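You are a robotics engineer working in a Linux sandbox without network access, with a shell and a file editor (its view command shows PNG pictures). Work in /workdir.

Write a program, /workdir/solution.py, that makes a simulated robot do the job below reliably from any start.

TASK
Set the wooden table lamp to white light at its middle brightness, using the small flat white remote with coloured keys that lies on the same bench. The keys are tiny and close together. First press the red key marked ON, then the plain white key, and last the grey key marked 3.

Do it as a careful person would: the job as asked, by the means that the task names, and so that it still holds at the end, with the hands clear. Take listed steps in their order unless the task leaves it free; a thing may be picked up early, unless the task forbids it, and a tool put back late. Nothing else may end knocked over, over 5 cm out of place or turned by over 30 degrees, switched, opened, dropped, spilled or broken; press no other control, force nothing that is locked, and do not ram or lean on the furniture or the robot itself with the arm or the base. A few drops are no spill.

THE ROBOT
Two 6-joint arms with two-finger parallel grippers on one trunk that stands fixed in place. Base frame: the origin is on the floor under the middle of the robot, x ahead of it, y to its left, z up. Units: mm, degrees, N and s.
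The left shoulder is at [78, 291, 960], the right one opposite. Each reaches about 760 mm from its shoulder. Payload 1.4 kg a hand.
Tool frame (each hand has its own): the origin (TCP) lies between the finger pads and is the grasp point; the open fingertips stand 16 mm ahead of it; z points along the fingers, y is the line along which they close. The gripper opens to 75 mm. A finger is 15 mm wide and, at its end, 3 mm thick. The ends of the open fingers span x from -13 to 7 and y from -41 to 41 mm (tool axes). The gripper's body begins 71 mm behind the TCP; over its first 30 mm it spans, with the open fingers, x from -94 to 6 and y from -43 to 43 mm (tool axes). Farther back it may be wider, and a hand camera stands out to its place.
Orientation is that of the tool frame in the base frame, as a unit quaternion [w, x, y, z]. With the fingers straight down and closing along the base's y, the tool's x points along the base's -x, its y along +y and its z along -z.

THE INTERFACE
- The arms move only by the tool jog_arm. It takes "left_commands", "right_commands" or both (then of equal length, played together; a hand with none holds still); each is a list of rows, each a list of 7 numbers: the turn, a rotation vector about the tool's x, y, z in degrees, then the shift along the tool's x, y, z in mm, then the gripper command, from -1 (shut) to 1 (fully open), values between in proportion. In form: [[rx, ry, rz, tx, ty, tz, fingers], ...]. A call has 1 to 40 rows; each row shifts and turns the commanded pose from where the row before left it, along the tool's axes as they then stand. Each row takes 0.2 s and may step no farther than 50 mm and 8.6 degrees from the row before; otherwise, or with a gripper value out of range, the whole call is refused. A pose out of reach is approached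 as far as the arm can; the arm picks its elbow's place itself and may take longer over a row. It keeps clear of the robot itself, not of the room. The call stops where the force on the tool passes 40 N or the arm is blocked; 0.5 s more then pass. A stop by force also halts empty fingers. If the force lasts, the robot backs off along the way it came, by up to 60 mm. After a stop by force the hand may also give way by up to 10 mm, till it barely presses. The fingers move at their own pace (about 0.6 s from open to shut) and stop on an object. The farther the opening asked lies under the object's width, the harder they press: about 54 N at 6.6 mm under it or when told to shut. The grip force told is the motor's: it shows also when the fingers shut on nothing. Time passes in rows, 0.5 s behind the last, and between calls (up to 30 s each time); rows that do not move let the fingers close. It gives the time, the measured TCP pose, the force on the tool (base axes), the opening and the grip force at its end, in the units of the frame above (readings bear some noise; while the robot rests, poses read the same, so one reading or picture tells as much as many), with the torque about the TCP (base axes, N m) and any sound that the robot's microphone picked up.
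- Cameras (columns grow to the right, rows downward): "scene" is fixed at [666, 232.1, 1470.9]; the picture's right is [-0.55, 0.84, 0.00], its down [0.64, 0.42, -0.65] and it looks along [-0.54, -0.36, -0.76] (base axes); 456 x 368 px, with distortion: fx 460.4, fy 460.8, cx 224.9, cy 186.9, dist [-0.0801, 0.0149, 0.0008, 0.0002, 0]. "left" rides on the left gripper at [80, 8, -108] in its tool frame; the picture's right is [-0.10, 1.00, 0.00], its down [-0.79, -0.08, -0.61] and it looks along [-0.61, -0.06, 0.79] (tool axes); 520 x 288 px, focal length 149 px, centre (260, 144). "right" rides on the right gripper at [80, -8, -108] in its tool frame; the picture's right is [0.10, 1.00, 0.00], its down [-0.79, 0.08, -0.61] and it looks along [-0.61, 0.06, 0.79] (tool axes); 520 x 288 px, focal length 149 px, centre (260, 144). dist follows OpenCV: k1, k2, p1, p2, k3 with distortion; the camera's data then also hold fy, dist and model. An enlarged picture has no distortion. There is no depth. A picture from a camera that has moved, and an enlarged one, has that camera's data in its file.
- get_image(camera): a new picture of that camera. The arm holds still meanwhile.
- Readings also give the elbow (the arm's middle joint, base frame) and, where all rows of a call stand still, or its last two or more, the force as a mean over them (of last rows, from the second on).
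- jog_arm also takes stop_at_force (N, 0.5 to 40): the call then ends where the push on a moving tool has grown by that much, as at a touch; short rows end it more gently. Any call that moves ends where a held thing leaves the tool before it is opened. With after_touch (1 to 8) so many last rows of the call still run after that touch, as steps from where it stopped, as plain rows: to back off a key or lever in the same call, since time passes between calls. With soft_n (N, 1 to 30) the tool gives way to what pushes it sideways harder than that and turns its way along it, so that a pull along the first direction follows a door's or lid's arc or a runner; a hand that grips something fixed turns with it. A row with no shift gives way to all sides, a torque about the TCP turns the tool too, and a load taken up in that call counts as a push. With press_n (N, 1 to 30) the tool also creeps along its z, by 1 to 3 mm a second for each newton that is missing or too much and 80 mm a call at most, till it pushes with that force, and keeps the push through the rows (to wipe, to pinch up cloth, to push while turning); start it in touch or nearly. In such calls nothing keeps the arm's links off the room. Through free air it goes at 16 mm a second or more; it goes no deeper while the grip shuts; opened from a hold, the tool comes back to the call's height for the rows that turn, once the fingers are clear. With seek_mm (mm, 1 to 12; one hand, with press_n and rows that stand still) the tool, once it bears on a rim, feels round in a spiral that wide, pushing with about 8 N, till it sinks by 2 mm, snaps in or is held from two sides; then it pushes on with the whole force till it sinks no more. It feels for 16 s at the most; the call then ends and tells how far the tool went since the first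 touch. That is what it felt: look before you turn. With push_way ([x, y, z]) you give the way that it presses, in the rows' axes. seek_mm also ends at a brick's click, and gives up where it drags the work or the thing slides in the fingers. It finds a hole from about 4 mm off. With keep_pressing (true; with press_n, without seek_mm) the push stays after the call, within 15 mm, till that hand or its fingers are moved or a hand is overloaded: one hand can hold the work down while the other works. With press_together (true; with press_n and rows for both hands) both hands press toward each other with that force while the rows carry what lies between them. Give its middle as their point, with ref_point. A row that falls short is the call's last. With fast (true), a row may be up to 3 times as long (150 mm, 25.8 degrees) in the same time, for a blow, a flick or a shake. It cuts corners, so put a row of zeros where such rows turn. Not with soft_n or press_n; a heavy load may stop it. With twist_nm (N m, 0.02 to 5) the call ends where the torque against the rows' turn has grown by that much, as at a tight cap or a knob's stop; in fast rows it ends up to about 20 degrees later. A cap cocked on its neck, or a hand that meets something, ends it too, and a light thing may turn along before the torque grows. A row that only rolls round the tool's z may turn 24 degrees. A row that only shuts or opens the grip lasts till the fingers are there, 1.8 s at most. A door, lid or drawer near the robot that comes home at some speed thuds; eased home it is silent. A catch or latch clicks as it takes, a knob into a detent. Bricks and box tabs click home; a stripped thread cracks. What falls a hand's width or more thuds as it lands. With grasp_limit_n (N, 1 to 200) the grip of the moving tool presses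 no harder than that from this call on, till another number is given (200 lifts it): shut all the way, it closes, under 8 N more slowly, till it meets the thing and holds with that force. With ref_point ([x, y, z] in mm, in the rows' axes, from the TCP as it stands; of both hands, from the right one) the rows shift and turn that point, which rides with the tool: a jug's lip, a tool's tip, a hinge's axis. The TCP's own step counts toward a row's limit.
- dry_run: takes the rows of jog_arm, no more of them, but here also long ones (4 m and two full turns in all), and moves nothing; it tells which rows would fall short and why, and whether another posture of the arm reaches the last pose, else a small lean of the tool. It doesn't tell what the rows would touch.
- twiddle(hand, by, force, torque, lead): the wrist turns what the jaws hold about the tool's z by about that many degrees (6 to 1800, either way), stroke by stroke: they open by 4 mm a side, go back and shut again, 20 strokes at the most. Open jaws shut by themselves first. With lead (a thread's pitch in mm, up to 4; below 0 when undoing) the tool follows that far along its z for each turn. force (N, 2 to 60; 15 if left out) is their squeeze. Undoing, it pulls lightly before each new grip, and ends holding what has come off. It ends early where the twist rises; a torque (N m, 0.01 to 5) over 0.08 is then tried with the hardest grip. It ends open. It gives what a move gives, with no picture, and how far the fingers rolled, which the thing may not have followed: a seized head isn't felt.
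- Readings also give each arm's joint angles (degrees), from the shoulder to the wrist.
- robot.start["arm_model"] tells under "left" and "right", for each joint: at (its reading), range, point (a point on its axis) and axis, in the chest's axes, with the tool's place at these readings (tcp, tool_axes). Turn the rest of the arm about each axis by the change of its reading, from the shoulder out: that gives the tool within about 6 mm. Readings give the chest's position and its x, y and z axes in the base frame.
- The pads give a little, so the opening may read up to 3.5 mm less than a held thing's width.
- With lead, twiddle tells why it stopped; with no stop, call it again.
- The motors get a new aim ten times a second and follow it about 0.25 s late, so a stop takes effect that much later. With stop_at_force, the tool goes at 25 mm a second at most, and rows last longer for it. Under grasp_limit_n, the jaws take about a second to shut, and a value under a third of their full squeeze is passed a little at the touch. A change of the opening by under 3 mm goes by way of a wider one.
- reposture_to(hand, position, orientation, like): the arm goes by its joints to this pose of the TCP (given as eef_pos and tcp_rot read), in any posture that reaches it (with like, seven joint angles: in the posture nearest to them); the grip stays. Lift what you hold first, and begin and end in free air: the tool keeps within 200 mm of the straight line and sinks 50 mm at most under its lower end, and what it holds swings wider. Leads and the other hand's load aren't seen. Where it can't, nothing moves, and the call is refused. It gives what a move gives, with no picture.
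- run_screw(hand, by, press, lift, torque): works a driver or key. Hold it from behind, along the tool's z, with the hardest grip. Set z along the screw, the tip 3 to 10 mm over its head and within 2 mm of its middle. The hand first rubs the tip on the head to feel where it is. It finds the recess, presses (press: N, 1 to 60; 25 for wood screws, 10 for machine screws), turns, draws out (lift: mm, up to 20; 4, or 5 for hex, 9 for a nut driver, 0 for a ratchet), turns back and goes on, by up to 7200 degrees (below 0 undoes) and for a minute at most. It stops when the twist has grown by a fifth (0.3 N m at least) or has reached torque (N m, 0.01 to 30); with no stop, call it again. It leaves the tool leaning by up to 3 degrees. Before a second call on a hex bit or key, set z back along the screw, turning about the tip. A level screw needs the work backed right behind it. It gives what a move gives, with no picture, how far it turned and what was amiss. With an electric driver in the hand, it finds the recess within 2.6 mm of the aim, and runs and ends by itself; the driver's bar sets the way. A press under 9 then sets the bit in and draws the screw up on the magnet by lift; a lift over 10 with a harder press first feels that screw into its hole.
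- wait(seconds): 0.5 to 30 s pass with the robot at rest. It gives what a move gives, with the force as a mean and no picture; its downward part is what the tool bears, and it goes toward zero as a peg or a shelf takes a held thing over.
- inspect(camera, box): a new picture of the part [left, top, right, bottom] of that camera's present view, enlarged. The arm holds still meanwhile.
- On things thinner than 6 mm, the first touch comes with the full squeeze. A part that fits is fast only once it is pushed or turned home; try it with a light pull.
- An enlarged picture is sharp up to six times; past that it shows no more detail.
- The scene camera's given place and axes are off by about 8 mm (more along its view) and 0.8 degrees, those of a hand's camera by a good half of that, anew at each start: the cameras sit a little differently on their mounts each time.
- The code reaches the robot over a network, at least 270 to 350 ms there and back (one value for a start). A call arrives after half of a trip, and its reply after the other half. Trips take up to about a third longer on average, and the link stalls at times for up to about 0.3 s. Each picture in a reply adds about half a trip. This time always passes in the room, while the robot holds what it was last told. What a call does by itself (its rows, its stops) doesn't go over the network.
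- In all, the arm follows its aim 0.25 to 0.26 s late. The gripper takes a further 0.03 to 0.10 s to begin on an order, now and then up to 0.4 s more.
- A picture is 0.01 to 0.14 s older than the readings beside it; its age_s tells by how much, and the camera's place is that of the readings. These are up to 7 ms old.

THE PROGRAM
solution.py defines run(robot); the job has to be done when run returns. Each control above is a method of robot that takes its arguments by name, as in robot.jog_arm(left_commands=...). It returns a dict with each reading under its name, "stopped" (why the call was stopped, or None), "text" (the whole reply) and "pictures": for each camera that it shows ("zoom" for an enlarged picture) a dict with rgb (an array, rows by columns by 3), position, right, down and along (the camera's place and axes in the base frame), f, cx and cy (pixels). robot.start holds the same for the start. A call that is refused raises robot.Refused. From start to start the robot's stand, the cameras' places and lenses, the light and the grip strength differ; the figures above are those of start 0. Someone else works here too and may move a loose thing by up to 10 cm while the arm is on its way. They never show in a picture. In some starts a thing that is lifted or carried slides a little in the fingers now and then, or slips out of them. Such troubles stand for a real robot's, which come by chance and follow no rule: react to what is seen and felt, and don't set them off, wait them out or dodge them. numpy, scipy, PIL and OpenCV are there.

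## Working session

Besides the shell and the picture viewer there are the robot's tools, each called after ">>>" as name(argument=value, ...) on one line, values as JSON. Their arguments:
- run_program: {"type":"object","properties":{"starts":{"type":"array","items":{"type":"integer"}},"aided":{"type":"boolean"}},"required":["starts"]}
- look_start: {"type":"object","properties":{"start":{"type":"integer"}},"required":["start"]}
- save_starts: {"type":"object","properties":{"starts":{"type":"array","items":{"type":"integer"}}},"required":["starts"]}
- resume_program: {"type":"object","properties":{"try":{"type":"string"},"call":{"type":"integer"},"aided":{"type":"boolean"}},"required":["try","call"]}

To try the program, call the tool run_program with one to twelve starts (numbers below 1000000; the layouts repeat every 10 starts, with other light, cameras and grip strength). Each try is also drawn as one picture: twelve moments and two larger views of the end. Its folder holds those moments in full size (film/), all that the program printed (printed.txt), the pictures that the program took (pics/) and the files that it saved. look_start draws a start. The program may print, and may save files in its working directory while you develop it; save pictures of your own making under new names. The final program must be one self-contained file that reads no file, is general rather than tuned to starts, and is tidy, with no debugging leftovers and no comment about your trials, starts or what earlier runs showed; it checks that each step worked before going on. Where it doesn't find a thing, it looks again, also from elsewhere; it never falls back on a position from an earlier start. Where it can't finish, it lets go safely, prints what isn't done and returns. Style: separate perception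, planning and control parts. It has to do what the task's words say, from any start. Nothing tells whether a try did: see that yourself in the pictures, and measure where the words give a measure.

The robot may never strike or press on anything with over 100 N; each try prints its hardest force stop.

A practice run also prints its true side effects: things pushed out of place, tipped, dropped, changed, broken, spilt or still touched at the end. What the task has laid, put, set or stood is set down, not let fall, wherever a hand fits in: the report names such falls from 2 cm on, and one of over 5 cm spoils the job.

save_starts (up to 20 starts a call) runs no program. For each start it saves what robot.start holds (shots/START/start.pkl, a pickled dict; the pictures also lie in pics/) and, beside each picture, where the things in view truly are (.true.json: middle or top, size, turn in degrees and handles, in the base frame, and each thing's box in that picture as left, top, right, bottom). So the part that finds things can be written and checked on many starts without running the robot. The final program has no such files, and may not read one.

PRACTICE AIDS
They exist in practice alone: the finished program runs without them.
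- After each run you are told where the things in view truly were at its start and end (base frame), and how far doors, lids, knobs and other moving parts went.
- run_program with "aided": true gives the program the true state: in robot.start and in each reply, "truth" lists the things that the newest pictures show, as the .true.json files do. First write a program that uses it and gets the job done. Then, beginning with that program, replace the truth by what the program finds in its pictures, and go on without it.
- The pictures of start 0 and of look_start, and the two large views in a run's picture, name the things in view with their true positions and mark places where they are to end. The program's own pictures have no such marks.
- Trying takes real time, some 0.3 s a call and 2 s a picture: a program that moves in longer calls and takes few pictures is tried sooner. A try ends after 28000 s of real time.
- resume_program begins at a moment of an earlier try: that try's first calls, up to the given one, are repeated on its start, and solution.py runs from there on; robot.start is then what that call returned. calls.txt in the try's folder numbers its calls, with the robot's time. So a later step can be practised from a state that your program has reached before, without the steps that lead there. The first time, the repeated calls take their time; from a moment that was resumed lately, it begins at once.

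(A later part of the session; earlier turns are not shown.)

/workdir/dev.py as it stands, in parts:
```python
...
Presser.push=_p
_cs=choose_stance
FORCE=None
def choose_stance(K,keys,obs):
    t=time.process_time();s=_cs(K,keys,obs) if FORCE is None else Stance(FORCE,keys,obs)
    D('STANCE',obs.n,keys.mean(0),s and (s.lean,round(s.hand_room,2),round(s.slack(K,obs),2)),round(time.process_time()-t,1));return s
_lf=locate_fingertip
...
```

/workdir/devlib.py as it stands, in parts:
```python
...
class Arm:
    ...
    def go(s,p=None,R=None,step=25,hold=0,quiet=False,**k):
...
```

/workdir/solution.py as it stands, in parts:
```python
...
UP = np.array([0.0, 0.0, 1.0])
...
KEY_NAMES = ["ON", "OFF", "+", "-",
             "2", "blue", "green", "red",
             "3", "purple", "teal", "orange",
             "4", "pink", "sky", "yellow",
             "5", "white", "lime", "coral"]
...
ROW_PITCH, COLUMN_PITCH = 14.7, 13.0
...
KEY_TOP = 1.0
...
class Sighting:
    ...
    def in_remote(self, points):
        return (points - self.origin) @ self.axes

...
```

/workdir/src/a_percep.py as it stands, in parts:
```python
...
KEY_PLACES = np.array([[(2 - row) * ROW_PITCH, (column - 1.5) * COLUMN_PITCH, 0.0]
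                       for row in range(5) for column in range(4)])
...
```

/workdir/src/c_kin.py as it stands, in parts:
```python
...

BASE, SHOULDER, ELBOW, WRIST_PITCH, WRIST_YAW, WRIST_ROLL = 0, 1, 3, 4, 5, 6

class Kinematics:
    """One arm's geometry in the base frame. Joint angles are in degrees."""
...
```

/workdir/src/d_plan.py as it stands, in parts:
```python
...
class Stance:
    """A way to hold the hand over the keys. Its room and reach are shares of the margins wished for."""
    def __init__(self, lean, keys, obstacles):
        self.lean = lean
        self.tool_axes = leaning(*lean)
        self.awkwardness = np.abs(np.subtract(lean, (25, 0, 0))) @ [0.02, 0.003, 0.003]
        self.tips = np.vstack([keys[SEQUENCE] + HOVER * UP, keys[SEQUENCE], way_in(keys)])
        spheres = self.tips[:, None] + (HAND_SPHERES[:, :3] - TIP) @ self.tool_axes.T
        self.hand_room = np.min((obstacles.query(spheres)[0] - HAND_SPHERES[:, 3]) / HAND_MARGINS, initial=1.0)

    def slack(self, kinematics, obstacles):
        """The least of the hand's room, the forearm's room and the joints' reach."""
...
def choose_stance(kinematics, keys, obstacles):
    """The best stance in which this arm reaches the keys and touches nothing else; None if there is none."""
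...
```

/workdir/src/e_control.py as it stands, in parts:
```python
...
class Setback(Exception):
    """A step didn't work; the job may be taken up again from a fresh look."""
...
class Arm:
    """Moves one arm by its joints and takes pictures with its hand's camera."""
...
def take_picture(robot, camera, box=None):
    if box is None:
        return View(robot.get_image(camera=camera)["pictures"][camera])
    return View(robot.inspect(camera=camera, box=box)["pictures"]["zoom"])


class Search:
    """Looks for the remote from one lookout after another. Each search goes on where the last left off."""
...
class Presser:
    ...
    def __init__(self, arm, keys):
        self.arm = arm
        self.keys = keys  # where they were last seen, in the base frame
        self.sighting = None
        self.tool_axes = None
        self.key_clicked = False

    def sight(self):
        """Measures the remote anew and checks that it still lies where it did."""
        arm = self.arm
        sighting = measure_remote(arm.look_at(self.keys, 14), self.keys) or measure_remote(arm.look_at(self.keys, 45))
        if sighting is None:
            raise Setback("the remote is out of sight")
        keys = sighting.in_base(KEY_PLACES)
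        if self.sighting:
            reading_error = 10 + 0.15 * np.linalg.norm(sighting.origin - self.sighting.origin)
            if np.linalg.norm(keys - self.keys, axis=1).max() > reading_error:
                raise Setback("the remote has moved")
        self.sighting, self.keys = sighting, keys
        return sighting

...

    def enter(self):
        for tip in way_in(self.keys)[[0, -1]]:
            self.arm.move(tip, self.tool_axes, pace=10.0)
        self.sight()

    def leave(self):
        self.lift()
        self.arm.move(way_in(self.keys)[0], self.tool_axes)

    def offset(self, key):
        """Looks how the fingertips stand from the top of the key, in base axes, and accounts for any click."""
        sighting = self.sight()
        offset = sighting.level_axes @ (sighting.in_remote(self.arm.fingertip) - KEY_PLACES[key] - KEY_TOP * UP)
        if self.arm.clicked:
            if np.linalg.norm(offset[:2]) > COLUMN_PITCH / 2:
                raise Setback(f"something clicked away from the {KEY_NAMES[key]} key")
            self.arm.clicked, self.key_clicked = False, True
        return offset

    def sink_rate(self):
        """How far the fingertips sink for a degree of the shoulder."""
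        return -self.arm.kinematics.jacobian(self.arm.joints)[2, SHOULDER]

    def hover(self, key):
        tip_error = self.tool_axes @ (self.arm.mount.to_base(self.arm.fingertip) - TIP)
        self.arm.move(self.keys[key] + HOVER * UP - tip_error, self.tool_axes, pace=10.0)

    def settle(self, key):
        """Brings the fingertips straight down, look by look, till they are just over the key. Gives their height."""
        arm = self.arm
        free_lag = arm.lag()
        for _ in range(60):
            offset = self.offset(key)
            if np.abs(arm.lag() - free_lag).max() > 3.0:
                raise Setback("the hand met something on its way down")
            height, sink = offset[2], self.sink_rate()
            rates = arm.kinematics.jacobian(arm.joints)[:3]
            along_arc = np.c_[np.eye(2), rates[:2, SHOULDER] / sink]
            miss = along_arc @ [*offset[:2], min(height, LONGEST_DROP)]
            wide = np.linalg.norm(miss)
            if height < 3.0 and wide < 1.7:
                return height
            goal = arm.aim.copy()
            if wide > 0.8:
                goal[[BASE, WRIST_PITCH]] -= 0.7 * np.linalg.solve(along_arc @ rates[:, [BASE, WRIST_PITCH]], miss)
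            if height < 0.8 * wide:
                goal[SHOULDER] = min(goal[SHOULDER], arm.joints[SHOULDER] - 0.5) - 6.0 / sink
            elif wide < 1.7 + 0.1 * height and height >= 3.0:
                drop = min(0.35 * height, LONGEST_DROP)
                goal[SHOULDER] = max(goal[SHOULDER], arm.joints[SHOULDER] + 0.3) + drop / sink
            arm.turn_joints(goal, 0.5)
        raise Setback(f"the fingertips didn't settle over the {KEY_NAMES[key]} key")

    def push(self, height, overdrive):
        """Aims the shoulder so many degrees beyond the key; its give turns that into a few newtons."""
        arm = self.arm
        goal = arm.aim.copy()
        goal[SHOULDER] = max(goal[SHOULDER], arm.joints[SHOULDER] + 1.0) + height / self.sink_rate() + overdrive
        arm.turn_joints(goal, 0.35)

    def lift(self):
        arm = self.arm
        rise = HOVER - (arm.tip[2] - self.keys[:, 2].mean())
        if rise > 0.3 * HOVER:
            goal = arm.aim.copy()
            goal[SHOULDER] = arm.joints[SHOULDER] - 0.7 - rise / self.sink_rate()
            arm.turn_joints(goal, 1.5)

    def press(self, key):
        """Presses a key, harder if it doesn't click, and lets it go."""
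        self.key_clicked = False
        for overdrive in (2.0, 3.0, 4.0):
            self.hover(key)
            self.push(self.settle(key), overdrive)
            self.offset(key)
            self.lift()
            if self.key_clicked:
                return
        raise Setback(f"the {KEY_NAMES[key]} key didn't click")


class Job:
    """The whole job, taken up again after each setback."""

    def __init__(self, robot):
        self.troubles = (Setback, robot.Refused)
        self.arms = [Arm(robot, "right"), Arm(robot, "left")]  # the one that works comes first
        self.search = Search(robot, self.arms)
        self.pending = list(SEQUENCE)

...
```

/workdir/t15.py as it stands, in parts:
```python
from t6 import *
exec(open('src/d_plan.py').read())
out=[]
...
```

```bash
cd /workdir && cat > t21.py <<'E'
import sys,time,pickle
for f in 'a_percep b_finger b_stereo c_kin d_plan'.split(): exec(open(f'src/{f}.py').read())
D=pickle.load(open('mine/clouds.pkl','rb'))
for st in (0,2,1):
    P,ax,o,start=D[st];cells,counts=np.unique(np.round(P[P[:,2]>15]/5),axis=0,return_counts=True);C=5*cells[counts>=3];T=cKDTree(C@ax.T+o)
    low=C[C[:,2]<45]
    print('start',st,o.round())
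    for dx in range(100,-41,-20):
        row=[]
        for dy in range(40,-101,-20):
            if np.hypot(dx,dy)>101 or (np.all(np.abs(low[:,:2]-[dx-6,dy])<[48,28],axis=1)).sum()>6: row.append('    .     ');continue
            keys=(KEY_PLACES+[dx,dy,0])@ax.T+o;r=''
            for side in ('right','left'):
                K=Kinematics(start,side);s=choose_stance(K,keys,T)
                r+='%4.2f '%s.slack(K,T) if s else ' --  '
            row.append(r)
        print('%4d'%dx,'|'.join(row))
E
python3 t21.py
```

```text
start 0 [421.  27. 833.]
 100     .     |    .     |0.74 0.60 |    .     |    .     |    .     |    .     |    .     
  80 0.34 0.26 |0.43 0.56 |0.73 0.63 |0.82 0.80 |0.71 0.66 |0.43 0.35 |    .     |    .     
  60 0.47 0.33 |0.59 0.52 |0.71 0.63 |0.82 0.81 |0.60 0.61 |0.29 0.31 | --   --  |    .     
  40 0.61 0.62 |0.62 0.77 |0.81 0.86 |0.84 0.84 |0.67 0.67 |0.32 0.34 | --   --  |    .     
  20 0.71 0.81 |0.92 0.92 |1.00 1.00 |0.97 0.97 |0.56 0.66 |0.21 0.23 | --   --  |    .     
   0 0.90 0.88 |0.99 0.99 |0.98 1.00 |1.00 1.00 |0.97 0.97 |0.94 0.72 |0.06 0.06 |    .     
 -20 0.94 0.96 |1.00 1.00 |1.00 1.00 |1.00 1.00 |1.00 1.00 |0.99 0.99 |1.00 1.00 |    .     
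 -40 1.00 1.00 |1.00 1.00 |1.00 1.00 |1.00 1.00 |1.00 1.00 |0.99 0.99 |1.00 1.00 |    .     
start 2 [457.  24. 817.]
 100     .     |    .     |0.62 0.13 |    .     |    .     |    .     |    .     |    .     
  80 0.42 0.05 |0.61 0.32 |0.61 0.34 |0.75 0.37 |0.54 0.34 |0.12 0.23 |    .     |    .     
  60 0.49 0.20 |0.60 0.54 |0.65 0.51 |0.75 0.49 |0.54 0.51 |0.27 0.19 |    .     |    .     
  40 0.43 0.41 |0.56 0.66 |0.69 0.71 |0.89 0.80 |0.61 0.55 |0.24 0.21 |    .     |    .     
  20 0.68 0.59 |1.00 1.00 |0.91 0.89 |0.95 1.00 |0.51 0.56 |0.21 0.20 |    .     |    .     
   0 0.89 0.86 |0.95 1.00 |1.00 1.00 |1.00 1.00 |0.89 0.92 |0.94 0.86 |0.12 0.12 | --   --  
 -20 0.91 0.95 |1.00 0.99 |1.00 0.98 |1.00 1.00 |1.00 1.00 |1.00 1.00 |0.98 0.98 |    .     
 -40 1.00 1.00 |1.00 1.00 |1.00 1.00 |1.00 1.00 |1.00 1.00 |1.00 1.00 |1.00 1.00 |    .     
start 1 [469.  57. 822.]
 100     .     |    .     |0.22  --  |    .     |    .     |    .     |    .     |    .     
  80 0.55  --  |0.44 0.04 |0.48 0.01 |0.32  --  |0.36  --  |0.08  --  |    .     |    .     
  60 0.57 0.03 |0.55 0.03 |0.63 0.03 |0.57 0.01 |0.25 0.19 | --   --  |    .     |    .     
  40 0.58 0.18 |0.66 0.18 |0.73 0.11 |0.68 0.14 |0.30 0.24 |0.08  --  |    .     |    .     
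  20     .     |0.86 0.54 |1.00 0.47 |0.88 0.19 |0.54 0.26 | --   --  |    .     |    .     
   0     .     |1.00 0.60 |1.00 0.77 |0.95 0.64 |0.84 0.68 |0.24 0.27 |    .     |    .     
 -20     .     |1.00 0.88 |1.00 0.84 |1.00 1.00 |0.91 0.92 |1.00 0.96 |0.91 0.91 |    .     
 -40     .     |1.00 0.98 |1.00 0.99 |1.00 1.00 |1.00 1.00 |1.00 1.00 |0.99 1.00 |    .     
```

```bash
cd /workdir && python3 - <<'E'
p='src/e_control.py';s=open(p).read()
s=s.replace("        self.key_clicked = False\n\n    def sight","\n    def sight")
old=s[s.index('    def offset(self, key):'):s.index('    def sink_rate')]
s=s.replace(old,'''    def offset(self, key):
        """Looks how the fingertips stand from the top of the key, in base axes."""
        sighting = self.sight()
        return sighting.level_axes @ (sighting.in_remote(self.arm.fingertip) - KEY_PLACES[key] - KEY_TOP * UP)

''')
s=s.replace("            if height < 3.0 and wide < 1.7:\n","            if arm.clicked or (height < 3.0 and wide < 1.7):\n")
old=s[s.index('    def press(self, key):'):s.index('class Job:')]
s=s.replace(old,'''    def press(self, key):
        """Presses a key, harder if it doesn't click, and lets it go."""
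        arm = self.arm
        for overdrive in (2.0, 3.0, 4.0):
            self.hover(key)
            height = self.settle(key)
            if not arm.clicked:
                self.push(height, overdrive)
            on_key = np.linalg.norm(self.offset(key)) < COLUMN_PITCH / 2
            self.lift()
            if arm.clicked:
                if not on_key:
                    raise Setback(f"something clicked away from the {KEY_NAMES[key]} key")
                arm.clicked = False
                return
        raise Setback(f"the {KEY_NAMES[key]} key didn't click")


''')
s=s.replace('''    def enter(self):
''','''    def enter(self):
        """Takes the hand in over the remote, in the chosen stance."""
''').replace('''    def leave(self):
''','''    def leave(self):
        """Takes the hand out by the way it came."""
''').replace('''    def hover(self, key):
''','''    def hover(self, key):
        """Takes the fingertips over the key as closely as the readings allow."""
''').replace('''    def lift(self):
''','''    def lift(self):
        """Raises the fingertips to their travelling height."""
''')
open(p,'w').write(s)
p='src/d_plan.py';s=open(p).read();s=s.replace("        self.lean = lean\n","");open(p,'w').write(s)
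p='dev.py';s=open(p).read();s=s.replace("_cs=choose_stance\n","_cs=choose_stance\n_si=Stance.__init__\ndef _sinit(S,lean,*a): S.lean=lean;_si(S,lean,*a)\nStance.__init__=_sinit\n");open(p,'w').write(s)
E
grep -n key_clicked src/*; cat src/[a-e]_*.py > solution.py; python3 -m pyflakes solution.py 2>&1 | head; python3 - <<'E'
import ast,re,collections
s=open('/workdir/solution.py').read();t=ast.parse(s)
names=collections.Counter(re.findall(r'[A-Za-z_]\w*',s))
defs=set()
for n in ast.walk(t):
    if isinstance(n,(ast.FunctionDef,ast.ClassDef)): defs.add(n.name)
    if isinstance(n,ast.Name) and isinstance(n.ctx,ast.Store): defs.add(n.id)
    if isinstance(n,ast.Attribute) and isinstance(n.ctx,ast.Store): defs.add(n.attr)
print([d for d in defs if names[d]<2], max(map(len,s.split('\n'))), s.count('\n'))
E
cat > giveup.py <<'E'

ATTEMPTS=2
_n=Arm.note
def _note(a,r): _n(a,r); a.clicked=False
Arm.note=_note
_mr=measure_remote;_att=Job.attempt;_k=[]
def _attempt(J): _k.append(1);_att(J)
Job.attempt=_attempt
def measure_remote(*a): return None if len(_k)>1 else _mr(*a)
Search.scan=lambda S,c:[take_picture(S.robot,c)]
E
cat src/[a-e]_*.py dev.py giveup.py > solution.py
```

```text
python3.13: No module named pyflakes
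['WRIST_ROLL', 'run', 'WRIST_YAW'] 119 875
```

>>> run_program(starts=[16], aided=true)

```text
start 16: the program ran to its end; ended at 155 s after 116 calls; force stops 0; side effects: none; picture: runs/013_start16/film.png
truly, at the start (base frame, mm): lamp remote on key middle [446.0, 0.0, 828.0], slid to -0.0 (shut 0.0, open 1.0); lamp remote white key middle [387.0, 13.0, 828.0], slid to -0.0 (shut 0.0, open 1.0); lamp remote level three key middle [416.0, 0.0, 828.0], slid to -0.0 (shut 0.0, open 1.0); table number one stand middle [476.0, 106.0, 931.0], turned 81.0 degrees; lamp remote lime key middle [387.0, 26.0, 828.0], slid to -0.0 (shut 0.0, open 1.0); lamp remote sky key middle [402.0, 26.0, 828.0], slid to -0.0 (shut 0.0, open 1.0); lamp remote pink key middle [402.0, 13.0, 828.0], slid to -0.0 (shut 0.0, open 1.0); lamp remote teal key middle [416.0, 26.0, 828.0], slid to -0.0 (shut 0.0, open 1.0); lamp remote level five key middle [387.0, 0.0, 828.0], slid to -0.0 (shut 0.0, open 1.0); lamp remote middle [410.0, 20.0, 823.0], turned -90.0 degrees; table number two stand middle [495.0, 213.0, 933.0], turned 85.0 degrees; lamp remote level four key middle [402.0, 0.0, 828.0], slid to -0.0 (shut 0.0, open 1.0); lamp remote purple key middle [416.0, 13.0, 828.0], slid to -0.0 (shut 0.0, open 1.0); lamp remote green key middle [431.0, 26.0, 828.0], slid to -0.0 (shut 0.0, open 1.0); lamp remote blue key middle [431.0, 13.0, 828.0], slid to -0.0 (shut 0.0, open 1.0); lamp remote bright key middle [446.0, 26.0, 828.0], slid to -0.0 (shut 0.0, open 1.0)
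truly, at the end (base frame, mm): lamp remote on key middle [448.0, 3.0, 828.0], slid to -0.0 (shut 0.0, open 1.0); lamp remote white key middle [388.0, 15.0, 828.0], slid to -0.0 (shut 0.0, open 1.0); lamp remote level three key middle [418.0, 2.0, 828.0], slid to -0.0 (shut 0.0, open 1.0); table number three stand middle [500.0, 301.0, 933.0], turned 87.0 degrees; table number four stand middle [500.0, 391.0, 931.0], turned 85.0 degrees; table number two stand middle [495.0, 213.0, 933.0], turned 85.0 degrees; oak beam offcut middle [511.0, 254.0, 856.0], turned 90.0 degrees; table lamp middle [515.0, -128.0, 1123.0], turned 91.0 degrees; table number one stand middle [476.0, 106.0, 931.0], turned 81.0 degrees; lamp remote coral key middle [388.0, 41.0, 828.0], slid to -0.0 (shut 0.0, open 1.0); table number nine stand middle [421.0, 608.0, 857.0], turned 83.0 degrees; lamp remote yellow key middle [403.0, 41.0, 828.0], slid to -0.0 (shut 0.0, open 1.0); lamp remote lime key middle [388.0, 28.0, 828.0], slid to -0.0 (shut 0.0, open 1.0); lamp remote orange key middle [418.0, 41.0, 828.0], slid to -0.0 (shut 0.0, open 1.0); lamp remote sky key middle [403.0, 28.0, 828.0], slid to -0.0 (shut 0.0, open 1.0); lamp remote red key middle [432.0, 41.0, 828.0], slid to -0.0 (shut 0.0, open 1.0)
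truly, parts that move: lamp remote on key slides from 0 (shut) to 1 (open) mm: -0 at the start, -0 to 1.2 on the way, -0 at the end; lamp remote white key slides from 0 (shut) to 1 (open) mm: -0 at the start, -0 to -0 on the way, -0 at the end; lamp remote level three key slides from 0 (shut) to 1 (open) mm: -0 at the start, -0 to -0 on the way, -0 at the end; lamp remote lime key slides from 0 (shut) to 1 (open) mm: -0 at the start, -0 to -0 on the way, -0 at the end; lamp remote sky key slides from 0 (shut) to 1 (open) mm: -0 at the start, -0 to -0 on the way, -0 at the end; lamp remote pink key slides from 0 (shut) to 1 (open) mm: -0 at the start, -0 to -0 on the way, -0 at the end; lamp remote teal key slides from 0 (shut) to 1 (open) mm: -0 at the start, -0 to -0 on the way, -0 at the end; lamp remote level five key slides from 0 (shut) to 1 (open) mm: -0 at the start, -0 to -0 on the way, -0 at the end
Setback: the ON key didn't click.
Setback: the remote wasn't found.
Not done: the lamp isn't set. Keys still to press: ON, white, 3
```

```bash
cd /workdir && sed -i 's/^BASE, SHOULDER, ELBOW, WRIST_PITCH, WRIST_YAW, WRIST_ROLL = 0, 1, 3, 4, 5, 6/BASE, SHOULDER, ELBOW, WRIST_PITCH = 0, 1, 3, 4  # their places among the joint angles/' src/c_kin.py && cat src/[a-e]_*.py > solution.py && grep -nE 'open\(|truth|pickle|print\(' solution.py; python3 -c "import runpy;print(runpy.run_path('solution.py')['run'])"; md5sum solution.py
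```

```text
839:                print(f"Pressed {KEY_NAMES[self.pending.pop(0)]}.")
848:                print(f"The {arm.side} hand couldn't be drawn back: {trouble}.")
853:                print("Another key may have been pressed, so the keys must be pressed again from the first.")
863:                print(f"Setback: {trouble}.")
871:        print("Not done: the lamp isn't set. Keys still to press:", ", ".join(KEY_NAMES[k] for k in self.pending))
<function run at 0x7ff52703eb60>
4ad747d3f6286c8471cd2a83e1f67f9f  solution.py
```

>>> run_program(starts=[2000,3111,4222,5333,6444,7555,8666,9777,10888,11999,123456,654321])

```text
start 2000: the program ran to its end; ended at 143 s after 113 calls; force stops 0; side effects: none; picture: runs/014_start2000/film.png
truly, at the start (base frame, mm): table number one stand middle [476.0, 106.0, 931.0], turned 81.0 degrees; table number two stand middle [495.0, 213.0, 933.0], turned 85.0 degrees; lamp remote middle [410.0, 20.0, 823.0], turned -90.0 degrees; table number three stand middle [500.0, 301.0, 933.0], turned 87.0 degrees; oak beam offcut middle [511.0, 254.0, 856.0], turned 90.0 degrees; table lamp middle [515.0, -127.0, 1123.0], turned 91.0 degrees; table number four stand middle [500.0, 392.0, 931.0], turned 85.0 degrees; lamp plug middle [398.0, -450.0, 882.0], turned 90.0 degrees; lamp cord middle [655.0, -193.0, 816.0]; sanding attachment middle [670.0, 341.0, 824.0], turned 65.0 degrees
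truly, at the end (base frame, mm): lamp remote white key middle [388.0, 16.0, 828.0], slid to -0.0 (shut 0.0, open 1.0); lamp remote level three key middle [418.0, 3.0, 828.0], slid to -0.0 (shut 0.0, open 1.0); lamp plug middle [398.0, -450.0, 882.0], turned 90.0 degrees; table number three stand middle [500.0, 301.0, 933.0], turned 87.0 degrees; table number four stand middle [500.0, 392.0, 931.0], turned 85.0 degrees; table number two stand middle [495.0, 213.0, 933.0], turned 85.0 degrees; oak beam offcut middle [511.0, 254.0, 856.0], turned 90.0 degrees; table lamp middle [515.0, -127.0, 1123.0], turned 91.0 degrees; table number one stand middle [476.0, 106.0, 931.0], turned 81.0 degrees; table number nine stand middle [421.0, 608.0, 857.0], turned 83.0 degrees; lamp remote coral key middle [388.0, 42.0, 828.0], slid to -0.0 (shut 0.0, open 1.0); lamp remote yellow key middle [403.0, 42.0, 828.0], slid to -0.0 (shut 0.0, open 1.0); lamp remote lime key middle [388.0, 29.0, 828.0], slid to -0.0 (shut 0.0, open 1.0); lamp remote orange key middle [417.0, 42.0, 828.0], slid to -0.0 (shut 0.0, open 1.0); lamp remote sky key middle [403.0, 29.0, 828.0], slid to -0.0 (shut 0.0, open 1.0); lamp remote red key middle [432.0, 42.0, 828.0], slid to -0.0 (shut 0.0, open 1.0)
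truly, parts that move: lamp remote on key slides from 0 (shut) to 1 (open) mm: -0 at the start, -0 to 1.2 on the way, -0 at the end; lamp remote white key slides from 0 (shut) to 1 (open) mm: -0 at the start, -0 to 1.2 on the way, -0 at the end; lamp remote level three key slides from 0 (shut) to 1 (open) mm: -0 at the start, -0 to 1.2 on the way, -0 at the end; lamp remote level five key slides from 0 (shut) to 1 (open) mm: -0 at the start, -0 to -0 on the way, -0 at the end; lamp remote lime key slides from 0 (shut) to 1 (open) mm: -0 at the start, -0 to -0 on the way, -0 at the end; lamp remote coral key slides from 0 (shut) to 1 (open) mm: -0 at the start, -0 to -0 on the way, -0 at the end; lamp remote level four key slides from 0 (shut) to 1 (open) mm: -0 at the start, -0 to -0 on the way, -0 at the end; lamp remote pink key slides from 0 (shut) to 1 (open) mm: -0 at the start, -0 to -0 on the way, -0 at the end
Pressed ON.
Pressed white.
Pressed 3.

start 3111: the program ran to its end; ended at 131 s after 99 calls; force stops 0; side effects: none; picture: runs/014_start3111/film.png
truly, at the start (base frame, mm): table number one stand middle [526.0, 156.0, 931.0], turned 81.0 degrees; lamp remote middle [460.0, 70.0, 823.0], turned -90.0 degrees; table number two stand middle [545.0, 264.0, 933.0], turned 85.0 degrees; table lamp middle [565.0, -77.0, 1123.0], turned 91.0 degrees; table number three stand middle [550.0, 351.0, 933.0], turned 87.0 degrees; oak beam offcut middle [561.0, 304.0, 856.0], turned 90.0 degrees; table number four stand middle [550.0, 442.0, 931.0], turned 85.0 degrees; lamp plug middle [448.0, -400.0, 882.0], turned 90.0 degrees
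truly, at the end (base frame, mm): lamp remote on key middle [501.0, 57.0, 828.0], slid to -0.0 (shut 0.0, open 1.0); lamp remote white key middle [441.0, 69.0, 828.0], slid to -0.0 (shut 0.0, open 1.0); lamp remote level three key middle [471.0, 56.0, 828.0], slid to -0.0 (shut 0.0, open 1.0); lamp plug middle [448.0, -400.0, 882.0], turned 90.0 degrees; table number two stand middle [545.0, 264.0, 933.0], turned 85.0 degrees; table number three stand middle [550.0, 351.0, 933.0], turned 87.0 degrees; table number one stand middle [526.0, 156.0, 931.0], turned 81.0 degrees; table number four stand middle [550.0, 442.0, 931.0], turned 85.0 degrees; oak beam offcut middle [561.0, 304.0, 856.0], turned 90.0 degrees; lamp remote coral key middle [440.0, 95.0, 828.0], slid to -0.0 (shut 0.0, open 1.0); lamp remote yellow key middle [455.0, 95.0, 828.0], slid to -0.0 (shut 0.0, open 1.0); lamp remote lime key middle [441.0, 82.0, 828.0], slid to -0.0 (shut 0.0, open 1.0); lamp remote orange key middle [470.0, 95.0, 828.0], slid to -0.0 (shut 0.0, open 1.0); lamp remote sky key middle [456.0, 82.0, 828.0], slid to -0.0 (shut 0.0, open 1.0); lamp remote teal key middle [470.0, 82.0, 828.0], slid to -0.0 (shut 0.0, open 1.0); lamp remote red key middle [485.0, 96.0, 828.0], slid to -0.0 (shut 0.0, open 1.0)
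truly, parts that move: lamp remote on key slides from 0 (shut) to 1 (open) mm: -0 at the start, -0 to 1.2 on the way, -0 at the end; lamp remote white key slides from 0 (shut) to 1 (open) mm: -0 at the start, -0 to 1.2 on the way, -0 at the end; lamp remote level three key slides from 0 (shut) to 1 (open) mm: -0 at the start, -0 to 1.2 on the way, -0 at the end; lamp remote level five key slides from 0 (shut) to 1 (open) mm: -0 at the start, -0 to -0 on the way, -0 at the end; lamp remote lime key slides from 0 (shut) to 1 (open) mm: -0 at the start, -0 to -0 on the way, -0 at the end; lamp remote coral key slides from 0 (shut) to 1 (open) mm: -0 at the start, -0 to -0 on the way, -0 at the end; lamp remote pink key slides from 0 (shut) to 1 (open) mm: -0 at the start, -0 to -0 on the way, -0 at the end; lamp remote level four key slides from 0 (shut) to 1 (open) mm: -0 at the start, -0 to -0 on the way, -0 at the end
Pressed ON.
Pressed white.
Pressed 3.

start 4222: the program ran to its end; ended at 141 s after 117 calls; force stops 0; side effects: none; picture: runs/014_start4222/film.png
truly, at the start (base frame, mm): lamp remote on key middle [496.0, 1.0, 828.0], slid to -0.0 (shut 0.0, open 1.0); lamp remote white key middle [437.0, 14.0, 828.0], slid to -0.0 (shut 0.0, open 1.0); lamp remote level three key middle [466.0, 1.0, 828.0], slid to -0.0 (shut 0.0, open 1.0); table number one stand middle [526.0, 106.0, 931.0], turned 81.0 degrees; table number two stand middle [545.0, 214.0, 933.0], turned 85.0 degrees; lamp remote level five key middle [437.0, 1.0, 828.0], slid to -0.0 (shut 0.0, open 1.0); lamp remote pink key middle [452.0, 14.0, 828.0], slid to -0.0 (shut 0.0, open 1.0); table lamp middle [565.0, -127.0, 1123.0], turned 91.0 degrees; lamp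 remote level four key middle [452.0, 1.0, 828.0], slid to -0.0 (shut 0.0, open 1.0); lamp remote middle [460.0, 20.0, 823.0], turned -90.0 degrees; lamp remote purple key middle [466.0, 14.0, 828.0], slid to -0.0 (shut 0.0, open 1.0); lamp remote blue key middle [481.0, 14.0, 828.0], slid to -0.0 (shut 0.0, open 1.0); lamp remote level two key middle [481.0, 1.0, 828.0], slid to -0.0 (shut 0.0, open 1.0); table number three stand middle [550.0, 301.0, 933.0], turned 87.0 degrees; lamp remote off key middle [496.0, 14.0, 828.0], slid to -0.0 (shut 0.0, open 1.0); oak beam offcut middle [561.0, 254.0, 856.0], turned 90.0 degrees
truly, at the end (base frame, mm): lamp remote on key middle [498.0, 4.0, 828.0], slid to -0.0 (shut 0.0, open 1.0); lamp remote white key middle [438.0, 16.0, 828.0], slid to -0.0 (shut 0.0, open 1.0); lamp remote level three key middle [468.0, 3.0, 828.0], slid to -0.0 (shut 0.0, open 1.0); table number three stand middle [550.0, 301.0, 933.0], turned 87.0 degrees; table number four stand middle [550.0, 392.0, 931.0], turned 85.0 degrees; table number two stand middle [545.0, 214.0, 933.0], turned 85.0 degrees; oak beam offcut middle [561.0, 254.0, 856.0], turned 90.0 degrees; table number one stand middle [526.0, 106.0, 931.0], turned 81.0 degrees; table lamp middle [565.0, -127.0, 1123.0], turned 91.0 degrees; lamp remote coral key middle [438.0, 42.0, 828.0], slid to -0.0 (shut 0.0, open 1.0); lamp remote yellow key middle [453.0, 42.0, 828.0], slid to -0.0 (shut 0.0, open 1.0); lamp remote lime key middle [438.0, 29.0, 828.0], slid to -0.0 (shut 0.0, open 1.0); table number nine stand middle [471.0, 608.0, 857.0], turned 83.0 degrees; lamp remote orange key middle [468.0, 42.0, 828.0], slid to -0.0 (shut 0.0, open 1.0); lamp remote sky key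 middle [453.0, 29.0, 828.0], slid to -0.0 (shut 0.0, open 1.0); lamp remote red key middle [483.0, 43.0, 828.0], slid to -0.0 (shut 0.0, open 1.0)
truly, parts that move: lamp remote on key slides from 0 (shut) to 1 (open) mm: -0 at the start, -0 to 1.2 on the way, -0 at the end; lamp remote white key slides from 0 (shut) to 1 (open) mm: -0 at the start, -0 to 1.2 on the way, -0 at the end; lamp remote level three key slides from 0 (shut) to 1 (open) mm: -0 at the start, -0 to 1.2 on the way, -0 at the end; lamp remote level five key slides from 0 (shut) to 1 (open) mm: -0 at the start, -0 to -0 on the way, -0 at the end; lamp remote pink key slides from 0 (shut) to 1 (open) mm: -0 at the start, -0 to -0 on the way, -0 at the end; lamp remote level four key slides from 0 (shut) to 1 (open) mm: -0 at the start, -0 to -0 on the way, -0 at the end; lamp remote purple key slides from 0 (shut) to 1 (open) mm: -0 at the start, -0 to -0 on the way, -0 at the end; lamp remote blue key slides from 0 (shut) to 1 (open) mm: -0 at the start, -0 to -0 on the way, -0 at the end
Pressed ON.
Pressed white.
Pressed 3.

start 5333: the program ran to its end; ended at 144 s after 113 calls; force stops 0; side effects: none; picture: runs/014_start5333/film.png
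truly, at the start (base frame, mm): lamp remote on key middle [446.0, 0.0, 828.0], slid to -0.0 (shut 0.0, open 1.0); lamp remote white key middle [387.0, 13.0, 828.0], slid to -0.0 (shut 0.0, open 1.0); lamp remote level three key middle [416.0, 0.0, 828.0], slid to -0.0 (shut 0.0, open 1.0); table lamp middle [515.0, -128.0, 1123.0], turned 91.0 degrees; lamp remote level five key middle [387.0, 0.0, 828.0], slid to -0.0 (shut 0.0, open 1.0); lamp remote level four key middle [402.0, 0.0, 828.0], slid to -0.0 (shut 0.0, open 1.0); lamp remote pink key middle [402.0, 13.0, 828.0], slid to -0.0 (shut 0.0, open 1.0); lamp remote lime key middle [387.0, 26.0, 828.0], slid to -0.0 (shut 0.0, open 1.0); lamp remote level two key middle [431.0, 0.0, 828.0], slid to -0.0 (shut 0.0, open 1.0); lamp remote purple key middle [416.0, 13.0, 828.0], slid to -0.0 (shut 0.0, open 1.0); lamp remote sky key middle [402.0, 26.0, 828.0], slid to -0.0 (shut 0.0, open 1.0); lamp remote middle [410.0, 20.0, 823.0], turned -90.0 degrees; lamp remote coral key middle [387.0, 39.0, 828.0], slid to -0.0 (shut 0.0, open 1.0); lamp remote blue key middle [431.0, 13.0, 828.0], slid to -0.0 (shut 0.0, open 1.0); lamp remote teal key middle [416.0, 26.0, 828.0], slid to -0.0 (shut 0.0, open 1.0); table number one stand middle [476.0, 106.0, 931.0], turned 81.0 degrees
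truly, at the end (base frame, mm): lamp remote on key middle [447.0, 3.0, 828.0], slid to -0.0 (shut 0.0, open 1.0); lamp remote white key middle [387.0, 16.0, 828.0], slid to -0.0 (shut 0.0, open 1.0); lamp remote level three key middle [417.0, 3.0, 828.0], slid to -0.0 (shut 0.0, open 1.0); table number three stand middle [500.0, 301.0, 933.0], turned 87.0 degrees; table number four stand middle [500.0, 391.0, 931.0], turned 85.0 degrees; table number two stand middle [495.0, 213.0, 933.0], turned 85.0 degrees; oak beam offcut middle [511.0, 254.0, 856.0], turned 90.0 degrees; table number one stand middle [476.0, 106.0, 931.0], turned 81.0 degrees; table lamp middle [515.0, -128.0, 1123.0], turned 91.0 degrees; lamp remote coral key middle [387.0, 42.0, 828.0], slid to -0.0 (shut 0.0, open 1.0); lamp remote yellow key middle [402.0, 42.0, 828.0], slid to -0.0 (shut 0.0, open 1.0); lamp remote lime key middle [387.0, 29.0, 828.0], slid to -0.0 (shut 0.0, open 1.0); lamp remote orange key middle [417.0, 42.0, 828.0], slid to -0.0 (shut 0.0, open 1.0); lamp remote sky key middle [402.0, 29.0, 828.0], slid to -0.0 (shut 0.0, open 1.0); table number nine stand middle [421.0, 608.0, 857.0], turned 83.0 degrees; lamp remote red key middle [431.0, 42.0, 828.0], slid to -0.0 (shut 0.0, open 1.0)
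truly, parts that move: lamp remote on key slides from 0 (shut) to 1 (open) mm: -0 at the start, -0 to 1.2 on the way, -0 at the end; lamp remote white key slides from 0 (shut) to 1 (open) mm: -0 at the start, -0 to 1.2 on the way, -0 at the end; lamp remote level three key slides from 0 (shut) to 1 (open) mm: -0 at the start, -0 to 1.2 on the way, -0 at the end; lamp remote level five key slides from 0 (shut) to 1 (open) mm: -0 at the start, -0 to -0 on the way, -0 at the end; lamp remote level four key slides from 0 (shut) to 1 (open) mm: -0 at the start, -0 to -0 on the way, -0 at the end; lamp remote pink key slides from 0 (shut) to 1 (open) mm: -0 at the start, -0 to -0 on the way, -0 at the end; lamp remote lime key slides from 0 (shut) to 1 (open) mm: -0 at the start, -0 to -0 on the way, -0 at the end; lamp remote level two key slides from 0 (shut) to 1 (open) mm: -0 at the start, -0 to -0 on the way, -0 at the end
Pressed ON.
Pressed white.
Pressed 3.

start 6444: the program ran to its end; ended at 128 s after 105 calls; force stops 0; side effects: none; picture: runs/014_start6444/film.png
truly, at the start (base frame, mm): lamp remote on key middle [496.0, 51.0, 828.0], slid to -0.0 (shut 0.0, open 1.0); lamp remote white key middle [437.0, 64.0, 828.0], slid to -0.0 (shut 0.0, open 1.0); lamp remote level three key middle [466.0, 51.0, 828.0], slid to -0.0 (shut 0.0, open 1.0); table number one stand middle [526.0, 156.0, 931.0], turned 81.0 degrees; table number two stand middle [545.0, 264.0, 933.0], turned 85.0 degrees; lamp remote coral key middle [437.0, 90.0, 828.0], slid to -0.0 (shut 0.0, open 1.0); lamp remote yellow key middle [452.0, 90.0, 828.0], slid to -0.0 (shut 0.0, open 1.0); lamp remote lime key middle [437.0, 77.0, 828.0], slid to -0.0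 (shut 0.0, open 1.0); lamp remote sky key middle [452.0, 77.0, 828.0], slid to -0.0 (shut 0.0, open 1.0); lamp remote orange key middle [466.0, 90.0, 828.0], slid to -0.0 (shut 0.0, open 1.0); lamp remote pink key middle [452.0, 64.0, 828.0], slid to -0.0 (shut 0.0, open 1.0); lamp remote teal key middle [466.0, 77.0, 828.0], slid to -0.0 (shut 0.0, open 1.0); lamp remote level five key middle [437.0, 51.0, 828.0], slid to -0.0 (shut 0.0, open 1.0); lamp remote red key middle [481.0, 90.0, 828.0], slid to -0.0 (shut 0.0, open 1.0); lamp remote middle [460.0, 70.0, 823.0], turned -90.0 degrees; lamp remote purple key middle [466.0, 64.0, 828.0], slid to -0.0 (shut 0.0, open 1.0)
truly, at the end (base frame, mm): lamp remote on key middle [500.0, 56.0, 828.0], slid to -0.0 (shut 0.0, open 1.0); lamp remote white key middle [441.0, 68.0, 828.0], slid to -0.0 (shut 0.0, open 1.0); lamp remote level three key middle [471.0, 56.0, 828.0], slid to -0.0 (shut 0.0, open 1.0); table number two stand middle [545.0, 264.0, 933.0], turned 85.0 degrees; table number three stand middle [550.0, 351.0, 933.0], turned 87.0 degrees; table number one stand middle [526.0, 156.0, 931.0], turned 81.0 degrees; table number four stand middle [550.0, 442.0, 931.0], turned 85.0 degrees; oak beam offcut middle [561.0, 304.0, 856.0], turned 90.0 degrees; lamp remote coral key middle [441.0, 94.0, 828.0], slid to -0.0 (shut 0.0, open 1.0); lamp remote yellow key middle [455.0, 95.0, 828.0], slid to -0.0 (shut 0.0, open 1.0); lamp remote lime key middle [441.0, 81.0, 828.0], slid to -0.0 (shut 0.0, open 1.0); lamp remote orange key middle [470.0, 95.0, 828.0], slid to -0.0 (shut 0.0, open 1.0); lamp remote sky key middle [456.0, 82.0, 828.0], slid to -0.0 (shut 0.0, open 1.0); lamp remote teal key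 middle [470.0, 82.0, 828.0], slid to -0.0 (shut 0.0, open 1.0); lamp remote red key middle [485.0, 95.0, 828.0], slid to -0.0 (shut 0.0, open 1.0); lamp remote pink key middle [456.0, 69.0, 828.0], slid to -0.0 (shut 0.0, open 1.0)
truly, parts that move: lamp remote on key slides from 0 (shut) to 1 (open) mm: -0 at the start, -0 to 1.2 on the way, -0 at the end; lamp remote white key slides from 0 (shut) to 1 (open) mm: -0 at the start, -0 to 1.2 on the way, -0 at the end; lamp remote level three key slides from 0 (shut) to 1 (open) mm: -0 at the start, -0 to 1.2 on the way, -0 at the end; lamp remote coral key slides from 0 (shut) to 1 (open) mm: -0 at the start, -0 to -0 on the way, -0 at the end; lamp remote yellow key slides from 0 (shut) to 1 (open) mm: -0 at the start, -0 to -0 on the way, -0 at the end; lamp remote lime key slides from 0 (shut) to 1 (open) mm: -0 at the start, -0 to -0 on the way, -0 at the end; lamp remote sky key slides from 0 (shut) to 1 (open) mm: -0 at the start, -0 to -0 on the way, -0 at the end; lamp remote orange key slides from 0 (shut) to 1 (open) mm: -0 at the start, -0 to -0 on the way, -0 at the end
Pressed ON.
Pressed white.
Pressed 3.

start 7555: the program ran to its end; ended at 134 s after 105 calls; force stops 0; side effects: none; picture: runs/014_start7555/film.png
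truly, at the start (base frame, mm): lamp remote on key middle [496.0, 1.0, 828.0], slid to -0.0 (shut 0.0, open 1.0); lamp remote white key middle [437.0, 14.0, 828.0], slid to -0.0 (shut 0.0, open 1.0); lamp remote level three key middle [466.0, 1.0, 828.0], slid to -0.0 (shut 0.0, open 1.0); lamp remote coral key middle [437.0, 40.0, 828.0], slid to -0.0 (shut 0.0, open 1.0); table number one stand middle [526.0, 106.0, 931.0], turned 81.0 degrees; lamp remote lime key middle [437.0, 27.0, 828.0], slid to -0.0 (shut 0.0, open 1.0); lamp remote yellow key middle [452.0, 40.0, 828.0], slid to -0.0 (shut 0.0, open 1.0); lamp remote sky key middle [452.0, 27.0, 828.0], slid to -0.0 (shut 0.0, open 1.0); lamp remote level five key middle [437.0, 1.0, 828.0], slid to -0.0 (shut 0.0, open 1.0); lamp remote orange key middle [466.0, 40.0, 828.0], slid to -0.0 (shut 0.0, open 1.0); lamp remote pink key middle [452.0, 14.0, 828.0], slid to -0.0 (shut 0.0, open 1.0); lamp remote teal key middle [466.0, 27.0, 828.0], slid to -0.0 (shut 0.0, open 1.0); lamp remote middle [460.0, 20.0, 823.0], turned -90.0 degrees; lamp remote level four key middle [452.0, 1.0, 828.0], slid to -0.0 (shut 0.0, open 1.0); lamp remote red key middle [481.0, 40.0, 828.0], slid to -0.0 (shut 0.0, open 1.0); lamp remote purple key middle [466.0, 14.0, 828.0], slid to -0.0 (shut 0.0, open 1.0)
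truly, at the end (base frame, mm): lamp remote on key middle [498.0, 4.0, 828.0], slid to -0.0 (shut 0.0, open 1.0); lamp remote white key middle [439.0, 16.0, 828.0], slid to -0.0 (shut 0.0, open 1.0); lamp remote level three key middle [468.0, 3.0, 828.0], slid to -0.0 (shut 0.0, open 1.0); table number three stand middle [550.0, 301.0, 933.0], turned 87.0 degrees; table number four stand middle [550.0, 392.0, 931.0], turned 85.0 degrees; table number two stand middle [545.0, 214.0, 933.0], turned 85.0 degrees; oak beam offcut middle [561.0, 254.0, 856.0], turned 90.0 degrees; table number one stand middle [526.0, 106.0, 931.0], turned 81.0 degrees; table lamp middle [565.0, -127.0, 1123.0], turned 91.0 degrees; lamp remote coral key middle [438.0, 42.0, 828.0], slid to -0.0 (shut 0.0, open 1.0); lamp remote yellow key middle [453.0, 42.0, 828.0], slid to -0.0 (shut 0.0, open 1.0); lamp remote lime key middle [438.0, 29.0, 828.0], slid to -0.0 (shut 0.0, open 1.0); table number nine stand middle [471.0, 608.0, 857.0], turned 83.0 degrees; lamp remote orange key middle [468.0, 42.0, 828.0], slid to -0.0 (shut 0.0, open 1.0); lamp remote sky key middle [453.0, 29.0, 828.0], slid to -0.0 (shut 0.0, open 1.0); lamp remote red key middle [482.0, 42.0, 828.0], slid to -0.0 (shut 0.0, open 1.0)
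truly, parts that move: lamp remote on key slides from 0 (shut) to 1 (open) mm: -0 at the start, -0 to 1.2 on the way, -0 at the end; lamp remote white key slides from 0 (shut) to 1 (open) mm: -0 at the start, -0 to 1.2 on the way, -0 at the end; lamp remote level three key slides from 0 (shut) to 1 (open) mm: -0 at the start, -0 to 1.2 on the way, -0 at the end; lamp remote coral key slides from 0 (shut) to 1 (open) mm: -0 at the start, -0 to -0 on the way, -0 at the end; lamp remote lime key slides from 0 (shut) to 1 (open) mm: -0 at the start, -0 to -0 on the way, -0 at the end; lamp remote yellow key slides from 0 (shut) to 1 (open) mm: -0 at the start, -0 to -0 on the way, -0 at the end; lamp remote sky key slides from 0 (shut) to 1 (open) mm: -0 at the start, -0 to -0 on the way, -0 at the end; lamp remote level five key slides from 0 (shut) to 1 (open) mm: -0 at the start, -0 to -0 on the way, -0 at the end
Pressed ON.
Pressed white.
Pressed 3.

start 8666: the program ran to its end; ended at 164 s after 126 calls; force stops 0; side effects: none; picture: runs/014_start8666/film.png
truly, at the start (base frame, mm): lamp remote on key middle [446.0, 0.0, 828.0], slid to -0.0 (shut 0.0, open 1.0); lamp remote white key middle [387.0, 13.0, 828.0], slid to -0.0 (shut 0.0, open 1.0); lamp remote level three key middle [416.0, 0.0, 828.0], slid to -0.0 (shut 0.0, open 1.0); table number one stand middle [476.0, 106.0, 931.0], turned 81.0 degrees; table number two stand middle [495.0, 213.0, 933.0], turned 85.0 degrees; lamp remote level five key middle [387.0, 0.0, 828.0], slid to -0.0 (shut 0.0, open 1.0); lamp remote level four key middle [402.0, 0.0, 828.0], slid to -0.0 (shut 0.0, open 1.0); lamp remote middle [410.0, 20.0, 823.0], turned -90.0 degrees; lamp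 remote level two key middle [431.0, 0.0, 828.0], slid to -0.0 (shut 0.0, open 1.0); table lamp middle [515.0, -128.0, 1123.0], turned 91.0 degrees; table number three stand middle [500.0, 301.0, 933.0], turned 87.0 degrees; lamp remote off key middle [446.0, 13.0, 828.0], slid to -0.0 (shut 0.0, open 1.0); oak beam offcut middle [511.0, 254.0, 856.0], turned 90.0 degrees; table number four stand middle [500.0, 391.0, 931.0], turned 85.0 degrees; lamp cord middle [654.0, -194.0, 816.0]
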